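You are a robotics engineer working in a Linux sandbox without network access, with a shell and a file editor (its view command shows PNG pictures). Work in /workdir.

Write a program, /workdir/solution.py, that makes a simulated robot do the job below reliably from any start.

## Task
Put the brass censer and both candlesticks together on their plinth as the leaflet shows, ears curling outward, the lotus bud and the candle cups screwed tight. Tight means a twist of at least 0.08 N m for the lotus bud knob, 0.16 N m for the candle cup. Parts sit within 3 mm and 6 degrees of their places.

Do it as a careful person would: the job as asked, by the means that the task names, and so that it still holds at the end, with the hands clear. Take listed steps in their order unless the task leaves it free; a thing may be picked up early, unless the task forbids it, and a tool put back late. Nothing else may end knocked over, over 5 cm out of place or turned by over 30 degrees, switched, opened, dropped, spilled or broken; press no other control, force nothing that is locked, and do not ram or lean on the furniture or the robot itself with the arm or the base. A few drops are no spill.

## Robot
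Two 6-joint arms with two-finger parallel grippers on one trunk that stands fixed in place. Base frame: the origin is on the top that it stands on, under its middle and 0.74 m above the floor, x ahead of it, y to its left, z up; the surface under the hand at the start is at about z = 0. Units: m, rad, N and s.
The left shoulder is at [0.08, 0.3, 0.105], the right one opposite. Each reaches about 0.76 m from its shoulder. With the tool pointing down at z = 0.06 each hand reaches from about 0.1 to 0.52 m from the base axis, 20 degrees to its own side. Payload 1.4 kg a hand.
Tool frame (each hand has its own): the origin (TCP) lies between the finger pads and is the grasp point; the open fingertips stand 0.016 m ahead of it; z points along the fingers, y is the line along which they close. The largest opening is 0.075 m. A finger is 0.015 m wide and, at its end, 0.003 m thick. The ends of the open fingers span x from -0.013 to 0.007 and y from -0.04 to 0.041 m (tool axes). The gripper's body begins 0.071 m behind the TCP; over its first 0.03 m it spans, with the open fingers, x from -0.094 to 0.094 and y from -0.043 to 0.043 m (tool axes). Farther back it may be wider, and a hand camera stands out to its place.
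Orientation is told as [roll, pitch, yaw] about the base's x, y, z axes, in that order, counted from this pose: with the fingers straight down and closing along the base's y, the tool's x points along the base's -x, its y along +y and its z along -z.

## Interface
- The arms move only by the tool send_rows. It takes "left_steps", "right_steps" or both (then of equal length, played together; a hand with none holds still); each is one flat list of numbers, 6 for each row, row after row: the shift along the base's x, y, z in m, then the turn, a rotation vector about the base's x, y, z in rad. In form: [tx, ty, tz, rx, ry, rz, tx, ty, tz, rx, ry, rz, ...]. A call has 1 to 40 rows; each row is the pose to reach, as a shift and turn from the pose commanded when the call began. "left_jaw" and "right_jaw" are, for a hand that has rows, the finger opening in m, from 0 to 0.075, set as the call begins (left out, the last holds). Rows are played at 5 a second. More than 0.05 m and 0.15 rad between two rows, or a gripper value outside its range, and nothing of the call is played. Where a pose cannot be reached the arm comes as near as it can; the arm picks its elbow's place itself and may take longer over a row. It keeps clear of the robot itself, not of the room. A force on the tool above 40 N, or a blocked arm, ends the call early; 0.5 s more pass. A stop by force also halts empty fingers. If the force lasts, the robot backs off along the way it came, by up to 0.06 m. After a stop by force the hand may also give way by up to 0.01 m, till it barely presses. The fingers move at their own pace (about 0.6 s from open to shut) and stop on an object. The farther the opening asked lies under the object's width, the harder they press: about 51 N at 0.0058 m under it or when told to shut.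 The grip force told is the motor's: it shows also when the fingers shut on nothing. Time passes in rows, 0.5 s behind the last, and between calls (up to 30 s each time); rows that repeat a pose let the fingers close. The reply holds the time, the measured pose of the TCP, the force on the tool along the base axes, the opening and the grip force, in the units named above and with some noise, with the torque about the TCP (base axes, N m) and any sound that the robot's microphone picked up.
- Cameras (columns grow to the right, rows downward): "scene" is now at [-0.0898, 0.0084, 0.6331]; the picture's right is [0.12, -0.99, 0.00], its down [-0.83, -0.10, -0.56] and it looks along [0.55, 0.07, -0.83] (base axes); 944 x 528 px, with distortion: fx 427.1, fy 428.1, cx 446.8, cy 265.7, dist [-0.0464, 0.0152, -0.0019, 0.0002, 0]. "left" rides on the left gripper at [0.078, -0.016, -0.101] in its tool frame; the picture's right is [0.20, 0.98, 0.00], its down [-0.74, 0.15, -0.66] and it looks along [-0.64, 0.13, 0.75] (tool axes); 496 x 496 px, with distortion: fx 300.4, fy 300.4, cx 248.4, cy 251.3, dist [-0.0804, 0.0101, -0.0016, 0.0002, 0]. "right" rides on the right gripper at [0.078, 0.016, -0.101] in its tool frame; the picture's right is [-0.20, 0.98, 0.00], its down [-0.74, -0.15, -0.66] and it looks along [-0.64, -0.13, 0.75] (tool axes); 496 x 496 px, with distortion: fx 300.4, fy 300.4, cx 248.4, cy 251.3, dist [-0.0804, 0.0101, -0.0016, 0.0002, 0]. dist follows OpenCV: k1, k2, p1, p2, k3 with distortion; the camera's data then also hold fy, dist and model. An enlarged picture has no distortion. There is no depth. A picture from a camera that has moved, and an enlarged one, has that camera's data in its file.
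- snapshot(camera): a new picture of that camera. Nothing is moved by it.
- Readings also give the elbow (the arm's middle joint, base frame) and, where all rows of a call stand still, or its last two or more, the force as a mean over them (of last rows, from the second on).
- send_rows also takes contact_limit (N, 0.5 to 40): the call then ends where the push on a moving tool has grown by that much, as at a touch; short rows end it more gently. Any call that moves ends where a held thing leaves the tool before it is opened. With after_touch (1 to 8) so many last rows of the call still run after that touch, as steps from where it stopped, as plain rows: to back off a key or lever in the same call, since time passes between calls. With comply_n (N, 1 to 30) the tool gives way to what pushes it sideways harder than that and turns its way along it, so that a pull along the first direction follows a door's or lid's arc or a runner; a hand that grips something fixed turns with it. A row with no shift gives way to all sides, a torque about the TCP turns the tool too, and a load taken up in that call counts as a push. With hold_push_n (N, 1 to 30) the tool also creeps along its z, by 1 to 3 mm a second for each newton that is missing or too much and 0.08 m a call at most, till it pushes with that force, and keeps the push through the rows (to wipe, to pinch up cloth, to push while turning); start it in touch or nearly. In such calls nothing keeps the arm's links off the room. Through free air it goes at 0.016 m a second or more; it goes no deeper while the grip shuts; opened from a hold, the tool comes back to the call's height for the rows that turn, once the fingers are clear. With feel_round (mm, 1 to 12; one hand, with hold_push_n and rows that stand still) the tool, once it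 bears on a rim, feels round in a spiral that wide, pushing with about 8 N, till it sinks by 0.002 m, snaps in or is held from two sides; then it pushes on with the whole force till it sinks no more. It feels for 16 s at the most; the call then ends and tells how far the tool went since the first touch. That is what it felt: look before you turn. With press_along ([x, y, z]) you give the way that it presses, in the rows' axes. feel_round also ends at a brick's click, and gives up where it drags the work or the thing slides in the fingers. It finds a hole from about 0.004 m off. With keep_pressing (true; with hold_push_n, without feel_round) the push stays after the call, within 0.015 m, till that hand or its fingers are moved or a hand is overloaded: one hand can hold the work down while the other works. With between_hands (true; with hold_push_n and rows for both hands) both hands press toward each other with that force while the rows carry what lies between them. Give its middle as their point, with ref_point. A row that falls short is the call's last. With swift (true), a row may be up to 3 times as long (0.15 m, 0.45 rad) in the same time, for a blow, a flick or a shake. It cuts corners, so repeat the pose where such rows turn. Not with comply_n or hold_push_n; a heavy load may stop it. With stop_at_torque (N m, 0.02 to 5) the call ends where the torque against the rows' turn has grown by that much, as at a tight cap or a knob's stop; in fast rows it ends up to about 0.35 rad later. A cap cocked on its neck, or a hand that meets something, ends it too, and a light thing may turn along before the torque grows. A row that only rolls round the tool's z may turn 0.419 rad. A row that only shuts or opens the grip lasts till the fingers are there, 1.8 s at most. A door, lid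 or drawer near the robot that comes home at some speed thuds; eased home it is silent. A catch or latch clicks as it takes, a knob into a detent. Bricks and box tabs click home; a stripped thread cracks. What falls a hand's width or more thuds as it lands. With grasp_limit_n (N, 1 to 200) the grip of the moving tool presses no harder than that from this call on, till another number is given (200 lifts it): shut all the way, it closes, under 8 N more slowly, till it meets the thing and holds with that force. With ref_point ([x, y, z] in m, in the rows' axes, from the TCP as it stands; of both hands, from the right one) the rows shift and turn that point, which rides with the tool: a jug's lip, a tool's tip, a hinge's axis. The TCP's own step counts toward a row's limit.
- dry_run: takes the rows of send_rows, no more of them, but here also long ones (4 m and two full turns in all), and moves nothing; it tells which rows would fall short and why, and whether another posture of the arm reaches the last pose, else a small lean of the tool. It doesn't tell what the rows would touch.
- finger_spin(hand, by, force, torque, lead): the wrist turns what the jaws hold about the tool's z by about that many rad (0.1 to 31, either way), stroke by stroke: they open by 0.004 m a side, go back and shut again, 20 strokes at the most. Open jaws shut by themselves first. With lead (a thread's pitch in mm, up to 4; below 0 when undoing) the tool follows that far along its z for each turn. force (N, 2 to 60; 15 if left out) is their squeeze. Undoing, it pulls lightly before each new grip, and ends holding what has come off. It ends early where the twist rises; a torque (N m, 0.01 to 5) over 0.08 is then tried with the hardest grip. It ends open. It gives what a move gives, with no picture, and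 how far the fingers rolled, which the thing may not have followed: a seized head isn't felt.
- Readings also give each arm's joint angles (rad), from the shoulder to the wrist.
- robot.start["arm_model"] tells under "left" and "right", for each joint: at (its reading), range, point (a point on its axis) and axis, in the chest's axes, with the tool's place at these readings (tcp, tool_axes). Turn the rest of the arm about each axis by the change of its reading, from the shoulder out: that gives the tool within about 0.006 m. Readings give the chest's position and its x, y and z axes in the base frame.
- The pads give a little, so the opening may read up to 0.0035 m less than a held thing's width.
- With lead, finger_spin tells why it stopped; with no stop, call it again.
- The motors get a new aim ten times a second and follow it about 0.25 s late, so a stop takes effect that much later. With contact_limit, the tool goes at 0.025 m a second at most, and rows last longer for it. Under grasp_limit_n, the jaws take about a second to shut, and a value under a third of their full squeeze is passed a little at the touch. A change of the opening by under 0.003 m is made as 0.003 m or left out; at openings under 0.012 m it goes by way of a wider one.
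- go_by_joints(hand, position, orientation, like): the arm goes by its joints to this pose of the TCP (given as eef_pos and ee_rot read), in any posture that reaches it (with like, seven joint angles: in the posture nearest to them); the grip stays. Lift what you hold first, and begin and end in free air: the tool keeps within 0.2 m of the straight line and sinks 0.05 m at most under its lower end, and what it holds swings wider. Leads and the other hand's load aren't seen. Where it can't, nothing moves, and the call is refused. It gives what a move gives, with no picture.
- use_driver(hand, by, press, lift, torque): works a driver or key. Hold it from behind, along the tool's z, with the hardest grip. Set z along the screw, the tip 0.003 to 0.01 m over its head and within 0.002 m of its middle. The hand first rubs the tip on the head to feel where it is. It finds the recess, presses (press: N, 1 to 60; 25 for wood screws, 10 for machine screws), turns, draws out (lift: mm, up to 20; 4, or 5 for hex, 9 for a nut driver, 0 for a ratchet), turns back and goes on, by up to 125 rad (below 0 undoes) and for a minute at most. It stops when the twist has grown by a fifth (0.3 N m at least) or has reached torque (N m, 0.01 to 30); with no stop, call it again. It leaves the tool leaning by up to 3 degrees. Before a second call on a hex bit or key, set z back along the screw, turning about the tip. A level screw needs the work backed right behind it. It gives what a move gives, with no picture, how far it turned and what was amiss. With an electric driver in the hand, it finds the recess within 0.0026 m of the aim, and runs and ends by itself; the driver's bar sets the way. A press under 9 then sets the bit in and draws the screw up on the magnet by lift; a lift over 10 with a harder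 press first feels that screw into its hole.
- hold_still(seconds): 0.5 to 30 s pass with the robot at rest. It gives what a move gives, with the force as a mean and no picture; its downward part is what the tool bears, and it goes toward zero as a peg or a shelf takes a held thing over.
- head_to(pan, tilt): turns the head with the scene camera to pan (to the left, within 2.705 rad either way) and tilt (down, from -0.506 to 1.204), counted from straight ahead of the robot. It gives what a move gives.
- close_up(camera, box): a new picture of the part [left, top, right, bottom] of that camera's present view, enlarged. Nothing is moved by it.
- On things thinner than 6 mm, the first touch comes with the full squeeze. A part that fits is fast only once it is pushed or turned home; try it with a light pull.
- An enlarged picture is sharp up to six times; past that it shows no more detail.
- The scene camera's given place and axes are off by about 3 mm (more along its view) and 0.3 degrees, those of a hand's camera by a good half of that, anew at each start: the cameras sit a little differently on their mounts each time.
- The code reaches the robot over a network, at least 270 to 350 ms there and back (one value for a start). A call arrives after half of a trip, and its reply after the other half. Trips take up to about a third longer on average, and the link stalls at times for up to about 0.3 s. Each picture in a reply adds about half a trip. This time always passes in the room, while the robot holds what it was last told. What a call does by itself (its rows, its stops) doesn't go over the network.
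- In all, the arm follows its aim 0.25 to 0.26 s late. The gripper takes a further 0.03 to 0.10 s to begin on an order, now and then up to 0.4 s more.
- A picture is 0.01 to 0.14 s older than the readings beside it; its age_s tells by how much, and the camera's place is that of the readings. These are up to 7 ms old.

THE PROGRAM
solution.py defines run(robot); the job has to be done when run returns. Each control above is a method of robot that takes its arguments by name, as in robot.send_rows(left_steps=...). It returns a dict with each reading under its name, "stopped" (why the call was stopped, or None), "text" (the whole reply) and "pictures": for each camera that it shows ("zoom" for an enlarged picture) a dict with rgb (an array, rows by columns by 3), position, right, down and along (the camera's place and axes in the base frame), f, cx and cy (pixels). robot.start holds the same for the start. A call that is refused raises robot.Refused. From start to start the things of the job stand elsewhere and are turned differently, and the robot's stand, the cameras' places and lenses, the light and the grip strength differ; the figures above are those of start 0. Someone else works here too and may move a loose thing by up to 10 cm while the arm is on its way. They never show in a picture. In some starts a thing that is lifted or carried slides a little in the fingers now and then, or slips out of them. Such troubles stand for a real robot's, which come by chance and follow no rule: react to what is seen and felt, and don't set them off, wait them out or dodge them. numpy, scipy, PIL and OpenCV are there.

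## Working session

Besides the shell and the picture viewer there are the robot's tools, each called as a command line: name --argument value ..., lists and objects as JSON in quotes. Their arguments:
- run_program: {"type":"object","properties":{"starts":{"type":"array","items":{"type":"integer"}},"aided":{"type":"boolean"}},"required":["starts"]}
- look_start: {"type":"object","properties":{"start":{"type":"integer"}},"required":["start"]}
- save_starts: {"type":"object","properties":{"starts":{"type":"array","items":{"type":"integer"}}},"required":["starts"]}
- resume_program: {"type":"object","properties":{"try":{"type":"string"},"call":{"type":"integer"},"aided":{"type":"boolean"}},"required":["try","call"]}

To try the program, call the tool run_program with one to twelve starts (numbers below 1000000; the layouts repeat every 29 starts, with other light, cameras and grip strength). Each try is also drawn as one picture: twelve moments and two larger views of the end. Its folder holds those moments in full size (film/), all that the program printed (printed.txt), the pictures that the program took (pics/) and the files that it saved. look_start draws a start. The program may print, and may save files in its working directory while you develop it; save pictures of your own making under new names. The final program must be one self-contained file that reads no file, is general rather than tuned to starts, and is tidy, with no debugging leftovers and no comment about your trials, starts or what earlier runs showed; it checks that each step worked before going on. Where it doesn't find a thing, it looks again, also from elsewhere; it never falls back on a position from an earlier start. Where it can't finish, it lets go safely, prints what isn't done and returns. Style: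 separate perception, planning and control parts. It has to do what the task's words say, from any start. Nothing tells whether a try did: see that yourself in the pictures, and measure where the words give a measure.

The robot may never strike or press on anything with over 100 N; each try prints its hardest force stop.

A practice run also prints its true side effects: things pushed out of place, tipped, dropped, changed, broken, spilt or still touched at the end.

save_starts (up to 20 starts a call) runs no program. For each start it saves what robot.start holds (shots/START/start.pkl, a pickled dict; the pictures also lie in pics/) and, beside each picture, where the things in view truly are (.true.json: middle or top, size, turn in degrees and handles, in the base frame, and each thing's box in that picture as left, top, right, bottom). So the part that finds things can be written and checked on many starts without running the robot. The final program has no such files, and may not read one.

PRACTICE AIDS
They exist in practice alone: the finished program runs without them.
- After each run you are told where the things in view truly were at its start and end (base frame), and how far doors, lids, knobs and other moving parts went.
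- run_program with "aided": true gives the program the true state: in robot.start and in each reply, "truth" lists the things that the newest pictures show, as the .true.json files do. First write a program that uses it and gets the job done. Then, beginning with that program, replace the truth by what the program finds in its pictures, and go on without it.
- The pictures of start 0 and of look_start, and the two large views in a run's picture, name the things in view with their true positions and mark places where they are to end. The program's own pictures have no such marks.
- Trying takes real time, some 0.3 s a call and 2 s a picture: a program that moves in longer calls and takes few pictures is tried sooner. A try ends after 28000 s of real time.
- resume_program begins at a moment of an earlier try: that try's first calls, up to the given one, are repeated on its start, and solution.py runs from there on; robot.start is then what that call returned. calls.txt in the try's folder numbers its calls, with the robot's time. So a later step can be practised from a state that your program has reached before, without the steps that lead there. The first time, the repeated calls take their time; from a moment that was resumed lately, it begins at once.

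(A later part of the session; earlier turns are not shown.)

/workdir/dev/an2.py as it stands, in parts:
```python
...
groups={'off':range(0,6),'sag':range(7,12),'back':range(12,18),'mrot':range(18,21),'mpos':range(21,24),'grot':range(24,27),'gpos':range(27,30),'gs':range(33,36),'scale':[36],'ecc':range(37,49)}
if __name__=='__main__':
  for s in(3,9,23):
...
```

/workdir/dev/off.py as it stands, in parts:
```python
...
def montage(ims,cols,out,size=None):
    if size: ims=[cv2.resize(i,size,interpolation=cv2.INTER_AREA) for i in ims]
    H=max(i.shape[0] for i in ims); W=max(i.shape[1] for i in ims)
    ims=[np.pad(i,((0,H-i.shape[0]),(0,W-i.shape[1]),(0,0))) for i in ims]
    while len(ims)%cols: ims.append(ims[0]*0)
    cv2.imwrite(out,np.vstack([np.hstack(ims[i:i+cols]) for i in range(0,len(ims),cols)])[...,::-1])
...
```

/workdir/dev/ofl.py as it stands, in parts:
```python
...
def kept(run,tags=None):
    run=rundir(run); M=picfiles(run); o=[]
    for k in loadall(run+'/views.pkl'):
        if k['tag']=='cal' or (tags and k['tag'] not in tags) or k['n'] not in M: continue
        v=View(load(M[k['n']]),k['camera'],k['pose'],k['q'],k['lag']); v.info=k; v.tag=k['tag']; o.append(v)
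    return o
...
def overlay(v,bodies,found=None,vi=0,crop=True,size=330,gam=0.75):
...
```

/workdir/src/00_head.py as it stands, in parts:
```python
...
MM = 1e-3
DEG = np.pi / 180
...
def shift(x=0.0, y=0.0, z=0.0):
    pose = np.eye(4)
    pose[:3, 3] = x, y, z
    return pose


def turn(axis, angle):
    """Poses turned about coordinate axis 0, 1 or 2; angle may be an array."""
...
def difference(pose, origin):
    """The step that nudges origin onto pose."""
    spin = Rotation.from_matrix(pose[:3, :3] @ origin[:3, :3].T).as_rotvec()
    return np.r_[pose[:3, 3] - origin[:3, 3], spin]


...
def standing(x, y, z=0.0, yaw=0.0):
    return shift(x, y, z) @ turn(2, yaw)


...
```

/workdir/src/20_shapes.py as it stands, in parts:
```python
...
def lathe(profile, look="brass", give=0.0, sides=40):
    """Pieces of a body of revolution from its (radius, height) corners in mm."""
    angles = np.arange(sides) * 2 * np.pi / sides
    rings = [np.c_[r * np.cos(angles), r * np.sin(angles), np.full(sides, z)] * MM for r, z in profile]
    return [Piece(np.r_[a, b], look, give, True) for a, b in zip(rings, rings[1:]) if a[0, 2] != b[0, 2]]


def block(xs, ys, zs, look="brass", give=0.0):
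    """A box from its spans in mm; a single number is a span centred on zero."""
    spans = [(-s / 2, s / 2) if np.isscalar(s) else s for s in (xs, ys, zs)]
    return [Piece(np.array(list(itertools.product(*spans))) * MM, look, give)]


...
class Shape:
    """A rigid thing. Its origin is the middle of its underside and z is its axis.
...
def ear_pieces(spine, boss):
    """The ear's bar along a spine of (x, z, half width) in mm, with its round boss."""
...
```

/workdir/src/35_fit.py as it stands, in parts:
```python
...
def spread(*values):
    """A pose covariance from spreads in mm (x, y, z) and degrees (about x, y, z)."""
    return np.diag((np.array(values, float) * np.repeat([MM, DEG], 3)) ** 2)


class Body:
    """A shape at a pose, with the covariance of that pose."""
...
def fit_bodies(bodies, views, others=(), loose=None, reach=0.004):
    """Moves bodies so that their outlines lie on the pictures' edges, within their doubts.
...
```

```bash
cd /workdir && cat src/35_fit.py src/60_drive.py
```

```text
# =============================================================================
# Perception: fitting shapes to outlines
# =============================================================================

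def spread(*values):
    """A pose covariance from spreads in mm (x, y, z) and degrees (about x, y, z)."""
    return np.diag((np.array(values, float) * np.repeat([MM, DEG], 3)) ** 2)


class Body:
    """A shape at a pose, with the covariance of that pose."""

    def __init__(self, shape, pose, doubt=None):
        self.shape, self.pose, self.doubt = shape, pose, doubt
        self.support = 0.0

    @property
    def middle(self):
        return apply(self.pose, self.shape.middle)

    @property
    def box(self):
        return apply(self.pose, self.shape.box)


def tint(rgb, look):
    """How much colours lean toward a material: about 1 on it, 0 on the table."""
    red, green, blue = (rgb[..., i].astype(np.float32) for i in range(3))
    if look == "brass":
        return np.clip((np.minimum(green, 1.1 * red) - blue) / (green + blue + 16) / 0.3, 0, 1.3)
    if look == "wood":
        return np.clip((red - np.minimum(green, blue)) / (red + blue + 16) / 0.12 + 0.4, 0, 1.3)
    return np.zeros_like(red)


def hulls_of(view, body):
    """For each piece: its corners on the picture's hull, in order, and their pixels."""
    pixels, first, hulls = view.pixels(apply(body.pose, body.shape.corners)), 0, []
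    for piece in body.shape.pieces:
        own = pixels[first:first + len(piece.corners)]
        first += len(own)
        order = cv2.convexHull(own.astype(np.float32), returnPoints=False)[:, 0] if own.min() > -9e3 else []
        hulls.append((order, own[order]))
    return hulls


def paint(mask, hulls):
    for _, pixels in hulls:
        if len(pixels) > 2:
            cv2.fillConvexPoly(mask, np.round(pixels * 16).astype(np.int32), 1, shift=4)
    return mask


def silhouette(view, bodies):
    mask = np.zeros(view.size[::-1], np.uint8)
    for body in bodies:
        pixels = view.pixels(body.box)
        if (pixels.max(0) > 0).all() and (pixels.min(0) < view.size).all():
            paint(mask, hulls_of(view, body))
    return mask


def hidden(eye, points, bodies, margin=0.0):
    """Which points have one of the bodies, grown by margin, between them and the eye."""
    out = np.zeros(len(points), bool)
    for body in bodies:
        back = inverse(body.pose)
        start = apply(back, eye)
        ways = apply(back, points) - start
        along = np.clip((body.shape.middle - start) @ ways.T / (ways ** 2).sum(1), 0, 1)
        near = np.flatnonzero(norm(start + along[:, None] * ways - body.shape.middle) < body.shape.radius + margin)
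        for piece in body.shape.pieces if len(near) else ():
            height, rate = piece.planes[:, :3] @ start + piece.planes[:, 3] - margin, ways[near] @ piece.planes[:, :3].T
            cross = -height / np.where(abs(rate) < 1e-12, 1e-12, rate)
            enter = np.where(rate <= -1e-12, cross, 0.1).max(1)
            out[near] |= np.maximum(enter, 0.1) < np.minimum(np.where(rate > -1e-12, cross, 1).min(1), 0.985)
    return out


class Outline:
    """Points on the visible outer outline of a body in a view, with their outward normals."""

    def __init__(self, view, body, others=(), count=220):
        hulls = hulls_of(view, body)
        extent = np.ptp(np.clip(view.pixels(body.box), 0, view.size), axis=0).sum()
        gap = max(1.0, 2 * extent / count)
        columns = []
        for piece, (order, pixels) in zip(body.shape.pieces, hulls):
            if piece.give is None or len(order) < 3:
                continue
            sides = np.roll(pixels, -1, 0) - pixels
            run = np.r_[0, np.cumsum(norm(sides))]
            marks = np.arange(gap * (0.37 * len(columns) % 1), run[-1], gap)
            edge = np.minimum(np.searchsorted(run, marks, "right") - 1, len(order) - 1)
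            start, end = order[edge], np.roll(order, -1)[edge]
            share = ((marks - run[edge]) / np.maximum(norm(sides)[edge], 1e-9))[:, None]
            normals = unit(sides[edge])[:, ::-1] * [1, -1]
            normals *= np.sign(((pixels[edge] - pixels.mean(0)) * normals).sum(1))[:, None]
            grazing = piece.round & (piece.corners[start, 2] != piece.corners[end, 2])
            columns.append((piece.corners[start] * (1 - share) + piece.corners[end] * share, normals,
                            np.maximum(piece.give, 0.012 * grazing), np.full(len(marks), piece.look)))
        if not columns:
            columns = [(np.zeros((0, 3)), np.zeros((0, 2)), np.zeros(0), np.zeros(0, str))]
        points, normals, give, looks = (np.concatenate(c) for c in zip(*columns))
        places = apply(body.pose, points)
        pixels = view.pixels(places)
        own = paint(np.zeros(view.size[::-1], np.uint8), hulls)
        alike = silhouette(view, [o for o in others if o.shape.pieces[0].look == body.shape.pieces[0].look])

        def covered(mask, distance):
            spot = np.clip(np.round(pixels + distance * normals).astype(int), 0, view.size - 1)
            return mask[spot[:, 1], spot[:, 0]] > 0

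        keep = view.inside(pixels, 3) & ~covered(own, 1.6) & ~covered(own, 3.5)
        self.whole = max(keep.sum(), 1)
        keep &= ~covered(alike, 0) & ~covered(alike, 4)
        keep[keep] = ~hidden(view.pose[:3, 3], places[keep], others, 0.7 * MM)
        self.points, self.normals, self.give, self.looks = points[keep], normals[keep], give[keep], looks[keep]
        self.pixels, self.area = pixels[keep], own
        self.scale = view.focal[0] / max(norm(body.middle - view.pose[:3, 3]), 0.05)

    def __len__(self):
        return len(self.points)


def tint_slopes(view, look, shrink):
    """Gradient of the tint, in a picture made smaller by shrink; its length is at most 1."""
    key = look, shrink
    if key not in view.slopes:
        small = view.rgb if shrink == 1 else cv2.resize(view.rgb, None, fx=1 / shrink, fy=1 / shrink,
                                                        interpolation=cv2.INTER_AREA)
        level = cv2.GaussianBlur(np.minimum(tint(small, look), 1), (0, 0), 1.0)
        slope = np.dstack([cv2.Sobel(level, cv2.CV_32F, 1, 0), cv2.Sobel(level, cv2.CV_32F, 0, 1)]) / 8
        view.slopes[key] = slope / np.sqrt((slope ** 2).sum(2, keepdims=True) + 0.1 ** 2)
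    return view.slopes[key]


def best_shift(view, outline, reach, shrink=None):
    """The shift in pixels, within reach, that lays an outline best on the picture, and its score."""
    look = outline.looks[0]
    shrink = shrink or max(1, int(round(reach / 12)), int(outline.scale / 1500))
    slopes, used = tint_slopes(view, look, shrink), outline.looks == look
    steps = np.arange(-int(reach / shrink) - 1, int(reach / shrink) + 2)
    spots = np.round((outline.pixels[used] + 0.5) / shrink - 0.5).astype(int)
    columns = np.clip(spots[:, :1] + steps, 0, slopes.shape[1] - 1)
    rows = np.clip(spots[:, 1:] + steps, 0, slopes.shape[0] - 1)
    facing = -np.einsum("nrck,nk->nrc", slopes[rows[:, :, None], columns[:, None, :]],
                        outline.normals[used].astype(np.float32))
    score = (np.maximum(facing, 0) ** 2).mean(0)
    score *= 1 - 0.1 * (steps[:, None] ** 2 + steps ** 2) / steps[-1] ** 2
    row, column = np.unravel_index(score.argmax(), score.shape)
    return np.array([steps[column], steps[row]]) * float(shrink), float(score.max())


def edges_near(view, outline, reach):
    """For each outline point, the likeliest edges along its normal: offsets (px) and weights."""
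    offsets = np.arange(-reach - 5, reach + 5.1, 0.5, dtype=np.float32)
    line = outline.pixels[:, None] + offsets[:, None] * outline.normals[:, None]
    sideways = outline.normals[:, None, ::-1] * [1, -1]
    colours = sum(cv2.remap(view.smooth, (line + s * sideways).astype(np.float32), None, cv2.INTER_LINEAR,
                            borderMode=cv2.BORDER_REPLICATE) for s in (-1.2, 0, 1.2)) / 3
    level = np.zeros(colours.shape[:2], np.float32)
    for look in set(outline.looks):
        level[outline.looks == look] = np.minimum(tint(colours[outline.looks == look], look), 1)
    slope = norm(colours[:, 4:] - colours[:, :-4])[:, 7:-7]
    left, here, right = slope[:, :-2], slope[:, 1:-1], slope[:, 2:]
    inner = np.maximum(level[:, :-20], level[:, 5:-15])
    outer = np.minimum(level[:, 15:-5], level[:, 20:])
    sense = np.clip(0.25 + 1.5 * (inner - outer), 0.03, 1) * np.clip(1.25 - outer, 0.1, 1)
    sense[outline.looks == "steel"] = 0.6
    contrast = here / (colours[:, 10:-10].mean(2) + 40)
    weight = sense * contrast ** 2 / (contrast ** 2 + 0.06 ** 2) * (here >= left) * (here > right)
    place = offsets[10:-10] + 0.25 * (left - right) / np.minimum(left - 2 * here + right, -1e-6)
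    best = np.argsort(-weight, 1)[:, :3]
    weight = np.take_along_axis(weight, best, 1)
    return np.where(weight > 0, np.take_along_axis(place, best, 1), 0), weight


def fit_bodies(bodies, views, others=(), loose=None, reach=0.004):
    """Moves bodies so that their outlines lie on the pictures' edges, within their doubts.

    loose gives each view's pose covariance. reach is how far off a body may be.
    Sets each body's pose, doubt, and support (the share of its outline that was found).
    """
    loose = loose or [spread(0.3, 0.3, 0.3, 0.04, 0.04, 0.04)] * len(views)
    things = list(bodies) + list(views)
    priors = [thing.pose for thing in things]
    pairs = list(itertools.product(range(len(views)), range(len(bodies))))
    posed = 6 * len(things)
    stiffness = block_diag(*[np.linalg.inv(c) for c in [b.doubt for b in bodies] + list(loose)],
                           np.eye(len(views)) / 0.25 ** 2, np.eye(len(pairs)) / 1.2 ** 2)
    extra = np.zeros(len(views) + len(pairs))
    normal, found = stiffness, {}
    for stage, (search, width) in enumerate(((0, 3.0), (6, 2.5), (4, 1.4), (3, 0.9))):
        sets = []
        for pair, (v, b) in enumerate(pairs):
            view, body = views[v], bodies[b]
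            outline = Outline(view, body, [o for o in bodies if o is not body] + list(others))
            if len(outline) < 10:
                continue
            grow = max(1.0, outline.scale / 3500)
            if stage == 0:
                move, score = best_shift(view, outline, reach * outline.scale)
                if score < 0.12:
                    continue
                offsets, weights = (outline.normals @ move)[:, None], np.ones((len(outline), 1))
            else:
                offsets, weights = edges_near(view, outline, int(search * grow))
            sets.append((pair, outline, offsets, weights, width * grow))
        for _ in range(2 if stage == 0 else 4):
            away = np.r_[np.concatenate([difference(t.pose, p) for t, p in zip(things, priors)]), extra]
            normal, slope, found = stiffness.copy(), stiffness @ away, {}
            for pair, outline, offsets, weights, sigma in sets:
                v, b = pairs[pair]
                view, body = views[v], bodies[b]
                places = apply(body.pose, outline.points)
                local = apply(inverse(view.pose), places)
                pull = np.c_[outline.normals, -(outline.normals * local[:, :2]).sum(1) / local[:, 2]]
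                pull = (pull * view.focal[0] / local[:, 2:]) @ view.pose[:3, :3].T
                give = outline.give * abs((pull @ body.pose[:3, :3])[:, :2] * outline.points[:, :2]).sum(1)
                bias, swell = v, len(views) + pair
                moved = ((view.pixels(places) - outline.pixels) * outline.normals).sum(1) + extra[bias]
                misses = (moved + give * (extra[swell] - 1))[:, None] - offsets
                widths = np.hypot(sigma, give)[:, None] if stage else np.full((len(outline), 1), 1e3)
                odds = weights * np.exp(-0.5 * (misses / widths) ** 2)
                trust = odds.sum(1) / (odds.sum(1) + 0.12)
                miss = (odds * misses).sum(1) / (odds.sum(1) + 1e-9)
                noise = np.hypot(np.hypot(0.3 if stage else 1.5, 0.08 * MM * outline.scale), 0.8 * give)
                weight = trust / noise ** 2 * min(1.0, 25 / len(outline))
                rows = np.c_[pull, np.cross(places - body.pose[:3, 3], pull),
                             -pull, -np.cross(places - view.pose[:3, 3], pull), np.ones(len(pull)), give]
                used = np.r_[6 * b + np.arange(6), 6 * (len(bodies) + v) + np.arange(6), posed + bias, posed + swell]
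                normal[np.ix_(used, used)] += rows.T @ (rows * weight[:, None])
                slope[used] += rows.T @ (weight * miss)
                found[v, b] = outline, trust, miss
            change = -np.linalg.solve(normal, slope)
            for thing, step in zip(things, change[:posed].reshape(-1, 6)):
                thing.pose = nudge(thing.pose, step)
            extra += change[posed:]
    covariance = np.linalg.inv(normal)
    for b, body in enumerate(bodies):
        trusts = [trust for (_, own), (_, trust, _) in found.items() if own == b]
        body.support = float(np.concatenate(trusts).mean()) if trusts else 0.0
        body.doubt = covariance[6 * b:6 * b + 6, 6 * b:6 * b + 6]
    return found, covariance[:6 * len(bodies), :6 * len(bodies)]


# =============================================================================
# Control: moving and looking
# =============================================================================

def eased(count):
    """Fractions of a way in count rows that start and end slowly."""
    return (1 - np.cos(np.pi * np.arange(1, count + 1) / count)) / 2


class Driver:
    """Talks to the robot: keeps its readings and commands, moves hands, takes pictures."""

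    BACKLASH = 0.0026

    def __init__(self, robot):
        self.robot = robot
        self.rig = Rig(robot.start)
        self.arms = self.rig.arms
        self.readings = robot.start
        self.q = {side: self.arms[side].backward(self.read_pose(side)) for side in SIDES}
        self.command = dict(self.q)
        self.lag = dict.fromkeys(SIDES, 0.0)
        self.payload = dict.fromkeys(SIDES, 0.0)
        self.lenses = dict(robot.start["pictures"])
        self.scene_now = True

    def read_pose(self, side):
        spin = Rotation.from_euler("xyz", self.readings[side + "_ee_rot"]).as_matrix()
        return make_pose(spin, self.readings[side + "_eef_pos"]) @ FINGERS_DOWN

    def pose(self, side):
        """Where the tool truly is."""
        return self.arms[side].true_pose(self.q[side], self.lag[side], self.payload[side])

    def width(self, side):
        return self.readings[side + "_width"]

    def call(self, name, passed=None, **arguments):
        reply = getattr(self.robot, name)(**arguments)
        if "left_eef_pos" in reply:
            self.readings = reply
            for side in SIDES:
                q = self.arms[side].backward(self.read_pose(side))
                if np.isnan(q).any():
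                    q = np.delete(reply[side + "_joint angles"], 2)
                turns = [a for a in (passed or {}).get(side, []) if abs(a - q[0]) > 0.02]
                for step in np.diff([self.q[side][0], *turns, q[0]]):
                    self.lag[side] = float(np.clip(self.lag[side] - step / self.BACKLASH, -1, 1))
                self.q[side] = q
        return reply

    def play(self, paths, jaws=None, **options):
        """Plays rows of motor angles for one hand or both. Returns why it was stopped, if it was."""
        length = max(len(path) for path in paths.values())
        paths = {side: np.r_[path, np.tile(path[-1], (length - len(path), 1))] for side, path in paths.items()}
        for first in range(0, length, 40):
            arguments = dict(options)
            for side, path in paths.items():
                origin = self.arms[side].forward(self.command[side])
                rows = [difference(pose, origin) for pose in self.arms[side].forward(path[first:first + 40])]
                arguments[side + "_steps"] = np.ravel(rows).tolist()
                if jaws and side in jaws and first == 0:
                    arguments[side + "_jaw"] = float(jaws[side])
            reply = self.call("send_rows", {s: p[first:first + 40, 0] for s, p in paths.items()}, **arguments)
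            for side, path in paths.items():
                self.command[side] = self.q[side] if reply["stopped"] else path[first:first + 40][-1]
            if reply["stopped"]:
                return reply["stopped"]
        return None

    def rows_through(self, side, waypoints, speed=0.04):
        """Rows of motor angles along a joint-space polyline from the present command."""
        corners = np.r_[[self.command[side]], np.reshape(waypoints, (-1, 6))]
        dense = np.concatenate([np.linspace(a, b, 12, endpoint=False) for a, b in zip(corners, corners[1:])]
                               + [corners[-1:]])
        poses = self.arms[side].forward(dense)
        spins = Rotation.from_matrix(poses[1:, :3, :3] @ np.swapaxes(poses[:-1, :3, :3], 1, 2)).magnitude()
        cost = np.r_[0, np.cumsum(np.maximum(norm(np.diff(poses[:, :3, 3], axis=0)) / speed,
                                             spins / min(0.13, 6 * speed)) + 1e-9)]
        pace = np.minimum(1, 0.35 * np.minimum(*(lambda k: (k, k[::-1]))(np.arange(1.0, np.ceil(cost[-1]) + 3))))
        marks = np.cumsum(pace) / pace.sum() * cost[-1]
        if np.diff(np.r_[0, marks]).max() > 1.1:
            marks = eased(int(1.6 * cost[-1]) + 1) * cost[-1]
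        return np.array([np.interp(marks, cost, column) for column in dense.T]).T

    def swing(self, side, waypoints, speed=0.04, jaw=None):
        return self.play({side: self.rows_through(side, waypoints, speed)}, None if jaw is None else {side: jaw})

    def anchor(self, side):
        """Makes the robot's commanded pose equal to the one kept here."""
        pose = self.arms[side].forward(self.command[side])
        angles = Rotation.from_matrix((pose @ FINGERS_DOWN)[:3, :3]).as_euler("xyz")
        self.call("go_by_joints", hand=side, position=pose[:3, 3].tolist(), orientation=angles.tolist(),
                  like=np.insert(self.command[side], 2, 0).tolist())

    def set_jaw(self, side, width, rows=2, **options):
        return self.play({side: np.tile(self.command[side], (rows, 1))}, {side: width}, **options)

    def turn_head(self, pan, tilt):
        self.call("head_to", pan=float(pan), tilt=float(tilt))
        return self.snapshot("scene")

    def snapshot(self, camera):
        self.lenses[camera] = self.call("snapshot", camera=camera)["pictures"][camera]
        return self.rig.view(self.lenses[camera], camera, self.lag.get(camera, 0.0), self.payload.get(camera, 0.0))

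    def wide_view(self, camera):
        """The camera's lens at its present pose, to work out what it would show."""
        view = self.rig.view(self.lenses[camera], camera)
        if camera != "scene":
            view.pose = self.pose(camera) @ self.rig.mounts[camera]
        return view

    def close_up(self, camera, points, border=0.012):
        """An enlarged picture that holds the points, with a border (m) around them."""
        wide = self.wide_view(camera)
        pixels = wide.pixels(points)
        pixels = pixels[wide.inside(pixels, -40)]
        if not len(pixels):
            return None
        pad = border * wide.focal[0] / norm(np.mean(points, 0) - wide.pose[:3, 3])
        low, high = pixels.min(0) - pad, pixels.max(0) + pad
        half = np.minimum(np.maximum((high - low) / 2, wide.size.min() / 12), wide.size / 2)
        middle = np.clip((low + high) / 2, half, wide.size - half)
        box = np.round(np.r_[middle - half, middle + half]).astype(int).tolist()
        picture = self.call("close_up", camera=camera, box=box)["pictures"]["zoom"]
        return self.rig.view(picture, camera, self.lag.get(camera, 0.0), self.payload.get(camera, 0.0))
```

```bash
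cd /workdir && cat dev/rec.py dev/tour.py dev/t4.py dev/ofl.py dev/mk.sh
```

```text
import pickle, time, traceback
np.set_printoptions(precision=4,suppress=True,linewidth=200)
_LOG=open('log.txt','w')
_REC=None
def log(*a): print(f'[{_REC.n if _REC else 0} {_REC.clock if _REC else 0:.0f}s]',*a,file=_LOG,flush=True)
class Recorder:
    def __init__(s,robot):
        global _REC; _REC=s
        s._r=robot; s.start=robot.start; s.Refused=robot.Refused; s.n=0; s.f=open('rec.pkl','wb'); s.truth=robot.start.get('truth'); s.clock=0
    def __getattr__(s,name):
        def f(**k):
            r=getattr(s._r,name)(**k); s.n+=1; s.clock=r.get('clock',s.clock)
            if r.get('truth'): s.truth=r['truth']
            pickle.dump(dict(n=s.n,name=name,args=k,reply={a:b for a,b in r.items() if a!='pictures'},npic=len(r['pictures'])),s.f); s.f.flush()
            extra=[l for l in r['text'].split('\n') if not l.startswith(('left_','right_','chest','clock','head pan','truth')) and 'joints allow' not in l]
            if r['stopped'] or (extra and name not in('snapshot','close_up')): log(name,'STOPPED' if r['stopped'] else 'says',r['stopped'],extra)
            return r
        return f
_VF=open('views.pkl','wb')
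def keep(tag,view,**k):
    pickle.dump(dict(tag=tag,n=_REC.n,camera=view.camera,pose=view.pose,q=view.q,lag=view.lag,**k),_VF); _VF.flush()
def quick_cal(d):
    paths={s:d.rows_through(s,[d.arms[s].backward(tool_pose([0.38,0.3*d.arms[s].sign,0.23],0,0.55))]) for s in SIDES}
    d.play(paths)
    for s in SIDES: d.anchor(s)
    park={s:d.arms[s].backward(tool_pose([0.13,0.58*d.arms[s].sign,0.27],1.3*d.arms[s].sign,0.7)) for s in SIDES}
    d.play({s:d.rows_through(s,[park[s]]) for s in SIDES})
    views=[d.turn_head(p,t) for p,t in[(0.4,0.75),(-0.4,0.75),(0,0.6),(0,0.95)]]
    views.append(d.close_up('scene',np.array([[0.55,0.25,0.1],[0.55,-0.25,0.1]]),0.05))
    rng=np.random.default_rng(2)
    for s in SIDES:
        arm=d.arms[s]; Q=[]
        while len(Q)<12:
            p=np.array([rng.uniform(0.15,0.42),arm.sign*rng.uniform(-0.05,0.55),rng.uniform(0.2,0.28)])
            q=arm.backward(tool_pose(p,np.arctan2(-p[1],0.6-p[0])+rng.normal()*0.5,rng.uniform(0.15,0.8))@turn(2,rng.normal()*0.4))
            if arm.margin(q)>0.1 and norm(p[:2]-arm.base[:2])>0.2: Q.append(q)
        for q in sorted(Q,key=lambda q:q[0]+rng.normal()*0.2): d.swing(s,[q]); views.append(d.snapshot(s))
        d.swing(s,[park[s]])
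    m=np.zeros((496,496),np.uint8); m[:185]=1; m[:370,185:310]=1
    log(d.rig.calibrate(views,[None if v.camera=='scene' else m for v in views]))
    pickle.dump(dict(errors={s:d.arms[s].errors for s in SIDES},head=d.rig.head_error,land=d.rig.landmarks),open('cal.pkl','wb'))
    return park,views
def run(robot):
    robot=Recorder(robot); d=Driver(robot); park,views=quick_cal(d)
    for v in views: keep('cal',v)
    T=[t for t in robot.truth]; log(T)
    C=np.array([t['centre'] for t in T]); Rr=np.array([max(t['size'][:2])/2 if t['name']!='altar plinth' else 0 for t in T]); H=np.array([t['foot_top_z'][1] for t in T])
    for t in T: keep(t['name'],d.close_up('scene',np.array([t['centre']]),max(t['size'])*0.6),truth=t)
    pl=[t for t in T if t['name']=='altar plinth'][0]; P=standing(*pl['centre'][:2],0,np.radians(pl['yaw']))
    for x in(-0.125,0,0.125): keep('altar plinth',d.close_up('scene',apply(P,[[x,0,0.02]]),0.07),truth=pl)
    for s in SIDES:
        arm=d.arms[s]; seen=set()
        for t in T:
            c=np.array(t['centre'])
            if np.sign(c[1])!=arm.sign or t['name'] in seen: continue
            seen.add(t['name']); az=np.arctan2(c[1]-arm.base[1],c[0]-arm.base[0]); done=0; last=-9
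            for da in(-0.7,-0.45,-0.2,0,0.2,0.45,0.7):
              if da-last<0.85: continue
              for tilt,z in((0.55,0.055),(0.45,0.09),(0.3,0.13),(0.3,0.18)):
                back=max(t['size'])/2+0.07; a=az+da
                pose=tool_pose([c[0]-back*np.cos(a),c[1]-back*np.sin(a),z],a,tilt); q=arm.solve(pose)
                up=arm.solve(tool_pose([*pose[:2,3],0.23],a,0.6))
                pts=apply(pose,[[0,0.04,0.01],[0,-0.04,0.01],[0,0,0],[0.09,0,-0.1],[0.05,0,-0.09],[0,0.05,-0.08],[0,-0.05,-0.08]])
                bad=((norm(pts[:,None,:2]-C[None,:,:2])<Rr+0.03)&(pts[:,None,2]<H+0.025)).any()
                if min(arm.margin(q),arm.margin(up))<0.05 or bad or norm(pts[:,:2]-arm.base[:2]).min()<0.11 or norm(pts[:,:2]).min()<0.1: continue
                d.swing(s,[up,q]); keep('wide',d.snapshot(s))
                v=d.close_up(s,np.array([c]),max(t['size'])*0.65)
                if v: keep(t['name'],v,truth=t)
                d.swing(s,[up]); last=da; break
        d.swing(s,[park[s]])
    d.swing('right',[d.arms['right'].solve(tool_pose([0.3,-0.18,0.25],1.45,0.8))])
    for pose,jaw in[(tool_pose([0.32,0.05,0.26],0,0.6),0.075),(tool_pose([0.32,0.05,0.26],0,0.6),0.0),(tool_pose([0.3,0.05,0.26],-1.3,0.8),0.03),(tool_pose([0.3,0.05,0.26],-1.3,0.8),0.075)]:
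        d.swing('left',[d.arms['left'].solve(pose)],jaw=jaw); d.set_jaw('left',jaw)
        k=dict(tool=d.pose('left'),width=d.width('left'))
        keep('grip',d.snapshot('right'),**k); keep('grip',d.close_up('right',apply(pose,[[0,0,-0.04]]),0.075),**k); keep('grip',d.close_up('scene',apply(pose,[[0,0,-0.08]]),0.13),**k); keep('grip',d.snapshot('left'),**k)
import sys,glob,pickle,time,json,os
sys.path.insert(0,"/workdir/dev")
for f in sorted(glob.glob('/workdir/src/[0-8]*.py')): exec(compile(open(f).read(),f,'exec'))
from off import load,montage,things
np.set_printoptions(precision=4,suppress=True,linewidth=220)
def loadall(f):
    o=[]
    with open(f,'rb') as h:
        while True:
            try: o.append(pickle.load(h))
            except EOFError: return o
def rundir(r):
    return r if '/' in r else glob.glob(f'/workdir/runs/{r}')[0]
def picfiles(run):
    rec=loadall(run+'/rec.pkl'); fs=sorted(glob.glob(run+'/pics/*.png'),key=lambda f:int(os.path.basename(f).split('_')[0])); n=sum(r['npic'] for r in rec)
    fs=[f for f in fs if not os.path.basename(f).startswith('000_')]; M={};k=0
    for r in rec:
        if r['npic'] and k<len(fs): M[r['n']]=fs[k]
        k+=r['npic']
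    return M
def kept(run,tags=None):
    run=rundir(run); M=picfiles(run); o=[]
    for k in loadall(run+'/views.pkl'):
        if k['tag']=='cal' or (tags and k['tag'] not in tags) or k['n'] not in M: continue
        v=View(load(M[k['n']]),k['camera'],k['pose'],k['q'],k['lag']); v.info=k; v.tag=k['tag']; o.append(v)
    return o
def upright(v,im=None):
    im=v.rgb if im is None else im
    return im if v.camera=='scene' else im[::-1,::-1]
def label(im,t):
    im=np.ascontiguousarray(im); cv2.putText(im,str(t),(4,18),0,0.6,(0,255,0),2); return im
def ortho(v,T,xr,zr,s,grid=5,gam=0.7):
    xs=np.arange(xr[0],xr[1],1/s)*MM; zs=np.arange(zr[1],zr[0],-1/s)*MM
    X,Z=np.meshgrid(xs,zs); P=apply(T,np.stack([X,X*0,Z],-1).reshape(-1,3)); u=v.pixels(P).reshape(*X.shape,2).astype(np.float32)
    im=cv2.remap(v.rgb,u[...,0],u[...,1],cv2.INTER_CUBIC); im=(255*(im/255.)**gam).astype(np.uint8); g=im.copy()
    for k in range(-200,200,grid):
        x=int((k-xr[0])*s); y=int((zr[1]-k)*s); cv2.line(g,(x,0),(x,3000),(0,255,255),1); cv2.line(g,(0,y),(3000,y),(0,255,255),1)
    im=cv2.addWeighted(im,0.7,g,0.3,0)
    for k in range(-200,200,grid*2):
        x=int((k-xr[0])*s); y=int((zr[1]-k)*s); cv2.putText(im,str(k),(x-6,12),0,0.45,(255,0,0),1); cv2.putText(im,str(k),(2,y+4),0,0.45,(255,0,0),1)
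    return im
def facing(v,c):
    d=np.array(c[:2])-v.pose[:2,3]; return standing(c[0],c[1],0,np.arctan2(d[1],d[0])-np.pi/2)
def overlay(v,bodies,found=None,vi=0,crop=True,size=330,gam=0.75):
    P=np.concatenate([v.pixels(b.box) for b in bodies]); lo=np.clip(P.min(0)-8,0,v.size); hi=np.clip(P.max(0)+8,0,v.size)
    if not crop: lo,hi=np.zeros(2),v.size
    s=size/max((hi-lo).max(),10); im=cv2.warpAffine(v.rgb,np.array([[s,0,-lo[0]*s],[0,s,-lo[1]*s]]),(size,size),flags=cv2.INTER_CUBIC); im=(255*(im/255.)**gam).astype(np.uint8)
    for bi,b in enumerate(bodies):
        if found is not None:
            if (vi,bi) not in found: continue
            o,t,_=found[vi,bi]
        else: o=Outline(v,b); t=np.ones(len(o))
        for u,k in zip(v.pixels(apply(b.pose,o.points)),t): cv2.circle(im,tuple(int(a) for a in (u-lo)*s*16),14,(0,255,0) if k>0.5 else (255,0,0),-1,cv2.LINE_AA,4)
    return np.ascontiguousarray(upright(v,im))
if os.path.exists('/tmp/a.png'): os.remove('/tmp/a.png')
#!/bin/bash
cd /workdir; cat src/[0-8]*.py dev/rec.py "$@" > solution.py; python3 -m py_compile solution.py; date
```

```bash
cd /workdir && ls runs runs/007_start9 && ls runs/007_start9/pics | head -100 | tr '\n' ' ' && cat dev/off.py && cat shots/4/pics/*scene.true.json | head -c 2500
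```

```text
runs:
003_start0
004_start0
005_start0
005_start6
006_start23
006_start3
006_start9
007_start4
007_start9

runs/007_start9:
cal.pkl
calls.txt
film
film.png
log.txt
pics
printed.txt
rec.pkl
solution.py
views.pkl
000_left.json 000_left.png 000_right.json 000_right.png 000_scene.json 000_scene.png 007_scene.json 007_scene.png 009_scene.json 009_scene.png 011_scene.json 011_scene.png 013_scene.json 013_scene.png 014_zoom.json 014_zoom.png 017_left.json 017_left.png 019_left.json 019_left.png 022_left.json 022_left.png 024_left.json 024_left.png 027_left.json 027_left.png 029_left.json 029_left.png 032_left.json 032_left.png 034_left.json 034_left.png 037_left.json 037_left.png 039_left.json 039_left.png 042_left.json 042_left.png 044_left.json 044_left.png 049_right.json 049_right.png 051_right.json 051_right.png 054_right.json 054_right.png 056_right.json 056_right.png 059_right.json 059_right.png 061_right.json 061_right.png 064_right.json 064_right.png 066_right.json 066_right.png 069_right.json 069_right.png 071_right.json 071_right.png 074_right.json 074_right.png 076_right.json 076_right.png 079_zoom.json 079_zoom.png 080_zoom.json 080_zoom.png 081_zoom.json 081_zoom.png 083_zoom.json 083_zoom.png 084_zoom.json 084_zoom.png 085_zoom.json 085_zoom.png 086_zoom.json 086_zoom.png 087_zoom.json 087_zoom.png 088_zoom.json 088_zoom.png 089_zoom.json 089_zoom.png 090_zoom.json 090_zoom.png 091_zoom.json 091_zoom.png 092_zoom.json 092_zoom.png 093_zoom.json 093_zoom.png 095_zoom.json 095_zoom.png 096_zoom.json 096_zoom.png 097_zoom.json 097_zoom.png 098_zoom.json 098_zoom.png import json,glob,pickle,cv2,numpy as np,os,sys
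sys.path.insert(0,'/workdir/dev')
from kin import *
np.set_printoptions(precision=4,suppress=True,linewidth=200)
def load(f):
    p=json.load(open(f[:-4]+'.json'))
    for k in('position','right','down','along'): p[k]=np.array(p[k])
    p['rgb']=cv2.imread(f)[...,::-1].copy(); return p
def project(pic,P):
    P=np.atleast_2d(P)-pic['position']; z=P@pic['along']; x=P@pic['right']/z; y=P@pic['down']/z
    if 'dist' in pic:
        k1,k2,p1,p2,k3=pic['dist']; r=x*x+y*y; f=1+k1*r+k2*r*r
        x,y=x*f+2*p1*x*y+p2*(r+2*x*x),y*f+p1*(r+2*y*y)+2*p2*x*y
    return np.c_[pic['cx']+pic['f']*x,pic['cy']+pic.get('fy',pic['f'])*y]
def montage(ims,cols,out,size=None):
    if size: ims=[cv2.resize(i,size,interpolation=cv2.INTER_AREA) for i in ims]
    H=max(i.shape[0] for i in ims); W=max(i.shape[1] for i in ims)
    ims=[np.pad(i,((0,H-i.shape[0]),(0,W-i.shape[1]),(0,0))) for i in ims]
    while len(ims)%cols: ims.append(ims[0]*0)
    cv2.imwrite(out,np.vstack([np.hstack(ims[i:i+cols]) for i in range(0,len(ims),cols)])[...,::-1])
def things(i):
    T={}
    for c in ['scene','left','right']:
        for t in json.load(open(f'/workdir/shots/{i}/pics/000_{c}.true.json'))['things']: T[(t['name'],tuple(t['centre']))]=t
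    return list(T.values())
{"time_s": 0.0, "things": [{"name": "altar plinth", "centre": [0.31, 0.167, 0.013], "size": [0.36, 0.11, 0.025], "yaw": -88.0, "tilt": 0, "foot_top_z": [0.0, 0.025], "box": [328, 205, 558, 315]}, {"name": "censer stand", "centre": [0.419, 0.175, 0.028], "size": [0.08, 0.056, 0.055], "yaw": -92.0, "tilt": 0, "foot_top_z": [0.0, 0.055], "box": [432, 184, 485, 229]}, {"name": "censer bowl", "centre": [0.471, 0.605, 0.038], "size": [0.123, 0.088, 0.075], "yaw": 2.0, "tilt": 0, "foot_top_z": [0.0, 0.075]}, {"name": "censer ear", "centre": [0.246, -0.132, 0.048], "size": [0.035, 0.01, 0.084], "yaw": -100.0, "tilt": 3, "foot_top_z": [0.005, 0.09], "box": [612, 320, 655, 342]}, {"name": "censer ear", "centre": [0.29, -0.14, 0.048], "size": [0.035, 0.01, 0.084], "yaw": -100.0, "tilt": 3, "foot_top_z": [0.005, 0.09], "box": [622, 295, 664, 317]}, {"name": "censer lid", "centre": [0.401, -0.083, 0.022], "size": [0.057, 0.057, 0.043], "yaw": -82.0, "tilt": 0, "foot_top_z": [0.0, 0.043], "box": [587, 239, 623, 270]}, {"name": "candlestick foot", "centre": [0.417, 0.413, 0.074], "size": [0.058, 0.058, 0.148], "yaw": 11.0, "tilt": 0, "foot_top_z": [0.0, 0.148], "box": [321, 145, 353, 192]}, {"name": "fluted stem", "centre": [0.105, 0.624, 0.025], "size": [0.037, 0.037, 0.05], "yaw": 57.0, "tilt": 0, "foot_top_z": [0.0, 0.05], "box": [109, 262, 144, 293]}, {"name": "drip pan", "centre": [0.221, 0.446, 0.008], "size": [0.08, 0.08, 0.016], "yaw": -137.0, "tilt": 0, "foot_top_z": [0.0, 0.016], "box": [242, 245, 252, 275]}, {"name": "plain neck", "centre": [0.261, 0.582, 0.019], "size": [0.025, 0.025, 0.038], "yaw": 97.0, "tilt": 0, "foot_top_z": [0.0, 0.038], "box": [196, 201, 220, 227]}, {"name": "candlestick foot", "centre": [0.431, 0.061, 0.074], "size": [0.058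, 0.058, 0.148], "yaw": -2.0, "tilt": 0, "foot_top_z": [0.0, 0.148], "box": [506, 158, 540, 235]}, {"name": "fluted stem", "centre": [0.083, -0.085, 0.025], "size": [0.037, 0.037, 0.05], "yaw": -57.0, "tilt": 0, "foot_top_z": [0.0, 0.05], "box": [556, 429, 587, 459]}, {"name": "drip pan", "centre": [0.3, -0.235, 0.008], "size": [0.08, 0.08, 0.016], "yaw": -105.0, "tilt": 0, "foot_top_z": [0.0, 0.016], "box": [668, 311, 724, 361]}, {"name": "plain neck", "centre": [0.513, -0.157, 0.019], "size": [0.025, 0.025, 0.038], "yaw": -44.0, "tilt": 0, "foot_top_z": [0.0, 0.038], "box": [647, 200, 670, 225]}, {"name": "lotus bud knob", "centre": [0.205, -0.339, 0.013], "size": [0.025, 0.025, 0.04], "yaw": -65.0, "tilt": 84, "f
```

View /workdir/start0/pics/000_scene.png

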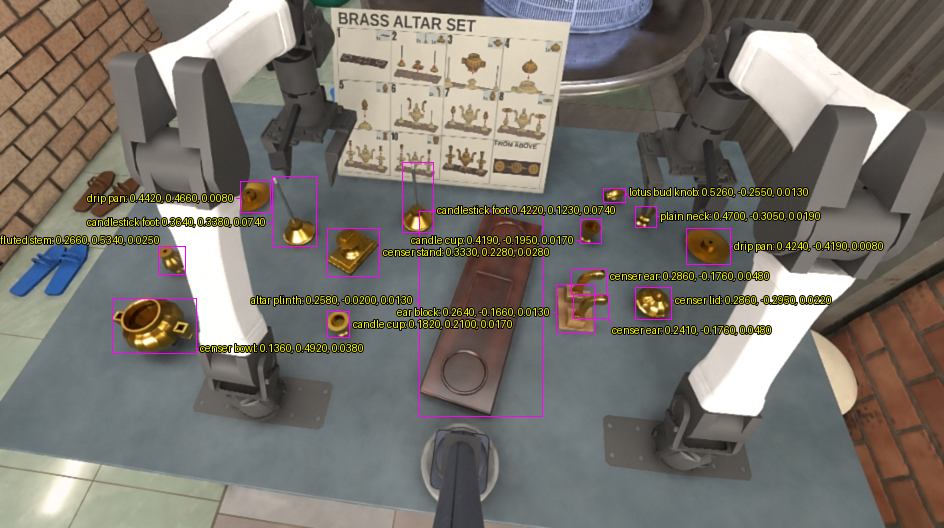

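```bash
cd /workdir && cat > src/21_parts.py <<'EOF'
PLINTH_TOP = 22 * MM
RING_OFFSET = 135 * MM
SOCKET_OFFSET = 52.5 * MM

PLINTH = Shape("plinth", block(360, 110, (6, 22), "wood"), np.pi)
STAND = Shape("censer stand", block(80, 56, (0, 8)) + block(70, 46, (8, 13))
              + lathe([(20, 13), (13, 22), (12, 28), (15, 36), (22, 45)]) + block(24, 14, (45, 55)), np.pi)
BOWL = Shape("censer bowl", block(32, 22, (0, 10))
             + lathe([(20, 10), (36, 20), (43, 31), (44, 38), (42, 47), (35, 58), (27.5, 66)], give=0.02)
             + lathe([(27.5, 66), (27.5, 75)]) + block((43, 61.5), 16, (22, 52)) + block((-61.5, -43), 16, (22, 52)), np.pi)
LID = Shape("censer lid", lathe([(23, 0), (23, 6), (28.5, 6), (28.5, 12)])
            + lathe([(28, 12), (25, 21), (19, 28), (10, 32)], give=0.02) + lathe([(10, 32), (10, 35)])
            + lathe([(3, 35), (3, 43)], "steel"))
KNOB = Shape("lotus bud", lathe([(10.5, 0), (10.5, 3), (7, 6), (7, 9)])
             + lathe([(7, 9), (11.5, 14), (12.5, 19), (10.5, 27), (5, 35), (0.5, 40)], give=0.04))
EAR = Shape("censer ear", block(10, 8, (0, 23)) + ear_pieces([(0, 23, 6), (0, 45, 6), (3, 58, 6), (10, 69, 6), (19, 75, 5)],
                                                             (21, 75, 9, 8, 10)), 2 * np.pi)
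FOOT = Shape("candlestick foot", lathe([(29, 0), (29, 6), (11, 25), (11, 36)]) + lathe([(3, 36), (3, 147), (2, 148)], "steel"))
STEM = Shape("fluted stem", lathe([(13.5, 0), (13.5, 3), (10, 6)]) + lathe([(10, 6), (17, 12), (18.5, 18), (16, 28), (9.5, 42)], give=0.03)
             + lathe([(9.5, 42), (12, 46), (12, 50)]))
PAN = Shape("drip pan", lathe([(12, 0), (40, 3), (40, 5), (11.5, 5), (11.5, 16)]))
NECK = Shape("plain neck", lathe([(12.3, 0), (12.3, 3), (8.3, 6), (8.3, 16), (11.3, 19), (8.3, 22), (8.3, 32), (12.3, 35), (12.3, 38)]))
CUP = Shape("candle cup", lathe([(11.3, 0), (11.3, 3), (9, 5), (9, 8), (14.3, 14), (14.3, 29), (17, 32), (17, 34)]))
PARTS = (STAND, BOWL, LID, KNOB, EAR, FOOT, STEM, PAN, NECK, CUP)


EOF
cat > dev/fit_test.py <<'EOF'
exec(open('/workdir/dev/ofl.py').read())
SH={s.name:s for s in PARTS}; SH['lotus bud knob']=KNOB
def body_of(t):
    s=SH[t['name']]; c=np.array(t['centre']); yaw=np.radians(t['yaw'])
    if s is KNOB:
        T=standing(c[0],c[1],0.0125,yaw)@turn(1,-np.radians(t['tilt']))@shift(z=-0.02)
        return Body(s,T,spread(3,3,2,20,20,20))
    if s is EAR:
        return Body(s,standing(c[0],c[1],0.005,yaw)@shift(-0.011),spread(3,3,2,4,4,4))
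    return Body(s,standing(c[0],c[1],0,yaw),spread(3,3,1.5,0.3,0.3,3))
def sets(names=None,runs=('007_start4','007_start9')):
    out=[]
    for r in runs:
        V=[v for v in kept(r,names) if v.tag in SH]; G={}
        for v in V: G.setdefault((v.tag,tuple(v.info['truth']['centre'])),[]).append(v)
        out+=[(r,vs[0].info['truth'],vs) for k,vs in G.items()]
    return out
if __name__=='__main__':
    ims=[]
    for r,t,vs in sets(sys.argv[1:] or None):
        b=body_of(t); p0=b.pose; t0=time.time(); found,_=fit_bodies([b],vs,loose=[spread(.5,.5,.5,.1,.1,.1)]*len(vs))
        print(r,t['name'],len(vs),(difference(b.pose,p0)/np.repeat([MM,DEG],3)).round(1),round(b.support,2),np.sqrt(np.diag(b.doubt))[:3].round(5)*1000,round(time.time()-t0,2))
        ims+=[overlay(v,[b],found,i,size=300) for i,v in enumerate(vs)]
    montage(ims[:24],6,'/tmp/a.png')
EOF
python3 dev/fit_test.py "fluted stem" "plain neck" "candle cup"
```

```text
007_start4 fluted stem 3 [-0.  -1.5  1.1 -0.3  0.  -0. ] 0.8 [0.44 0.44 0.42] 0.07
007_start4 fluted stem 1 [ 0.5 -0.5 -0.1 -0.1 -0.1 -0.1] 0.68 [1.23 1.15 1.39] 0.02
007_start4 plain neck 3 [-0.   0.2  1.2  0.  -0.3  0.4] 0.88 [0.45 0.44 0.42] 0.06
007_start4 candle cup 1 [ 0.7 -0.1  0.6  0.   0.5 -0.9] 0.79 [1.94 1.49 1.28] 0.03
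007_start9 plain neck 3 [-0.4 -0.5  1.7 -0.  -0.2  0.3] 0.89 [0.49 0.47 0.46] 0.06
007_start9 fluted stem 1 [ 0.2 -1.   0.4  0.  -0.   0.4] 0.75 [1.27 1.22 1.36] 0.03
007_start9 plain neck 3 [ 0.4 -1.   2.  -0.1 -0.3 -0. ] 0.88 [0.46 0.45 0.44] 0.06
007_start9 candle cup 3 [ 0.  -1.2  1.  -0.2  0.2 -2.8] 0.77 [0.47 0.45 0.43] 0.07
007_start9 candle cup 2 [1.1 0.5 1.7 0.3 0.4 0.4] 0.81 [0.63 0.61 0.58] 0.05
```

View /tmp/a.png

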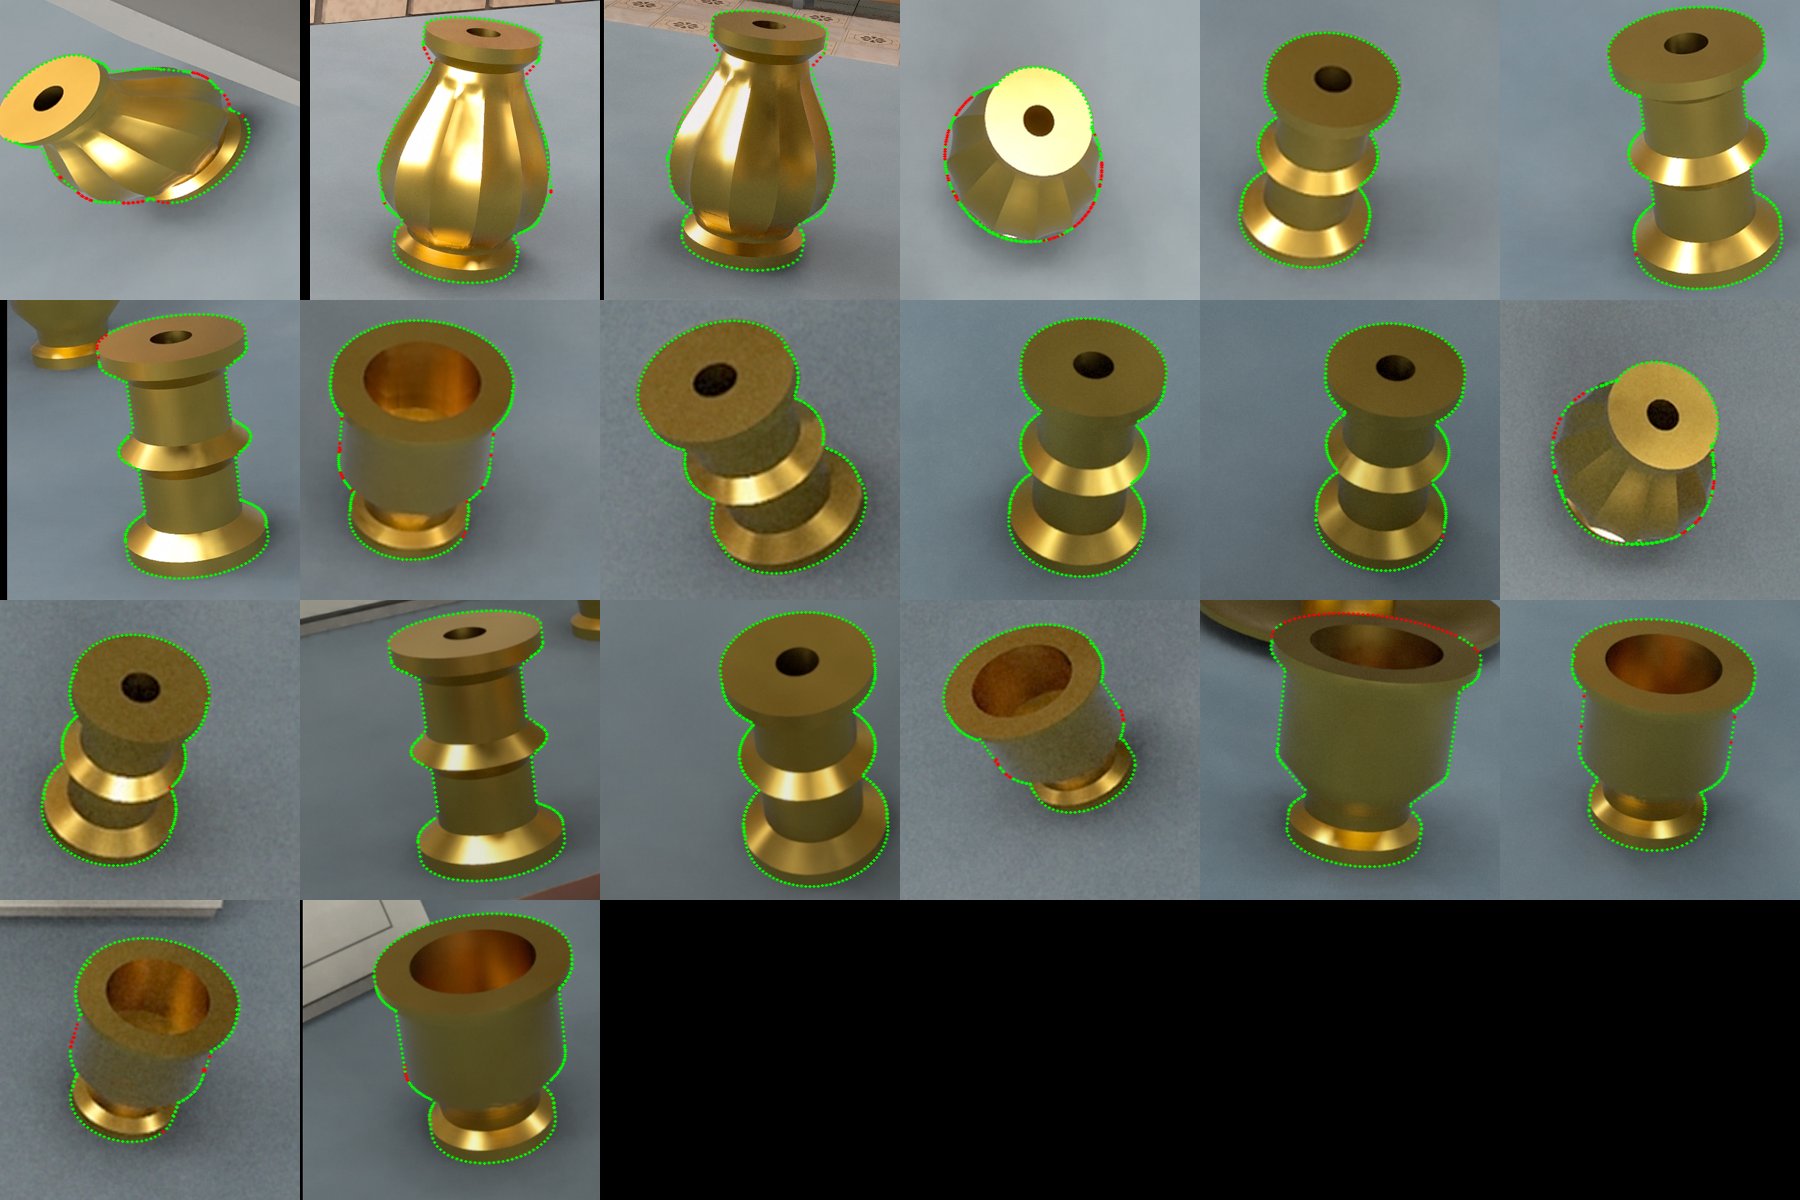

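```bash
cd /workdir && python3 dev/fit_test.py "censer stand" "censer bowl" "censer lid" "lotus bud knob"
```

```text
007_start4 censer stand 3 [1.4 0.9 0.4 0.1 0.6 0.4] 0.8 [0.43 0.44 0.42] 0.06
007_start4 censer bowl 3 [-2.5 -1.5  2.4 -0.2  0.4  1.4] 0.64 [0.54 0.5  0.46] 0.07
007_start4 censer lid 3 [ 0.1 -0.5  3.5  0.2 -1.   0.4] 0.51 [0.49 0.47 0.48] 0.05
007_start4 lotus bud knob 1 [ 0.5 -0.7  0.4  1.5  0.6  0.4] 0.83 [1.5  1.57 1.7 ] 0.02
007_start9 censer stand 3 [ 1.5 -0.8  1.2  0.2  0.2  0.2] 0.56 [0.47 0.44 0.43] 0.06
007_start9 censer bowl 1 [ 2.3  0.7 -1.1 -0.5  0.   0.3] 0.78 [1.29 1.29 1.05] 0.03
007_start9 censer lid 1 [-0.4 -0.9  0.1 -0.  -0.1 -0.4] 0.26 [1.42 1.54 1.3 ] 0.03
007_start9 lotus bud knob 3 [ 2.4 -0.5  1.7  1.9 -5.1 -0.3] 0.74 [0.55 0.68 0.51] 0.06
```

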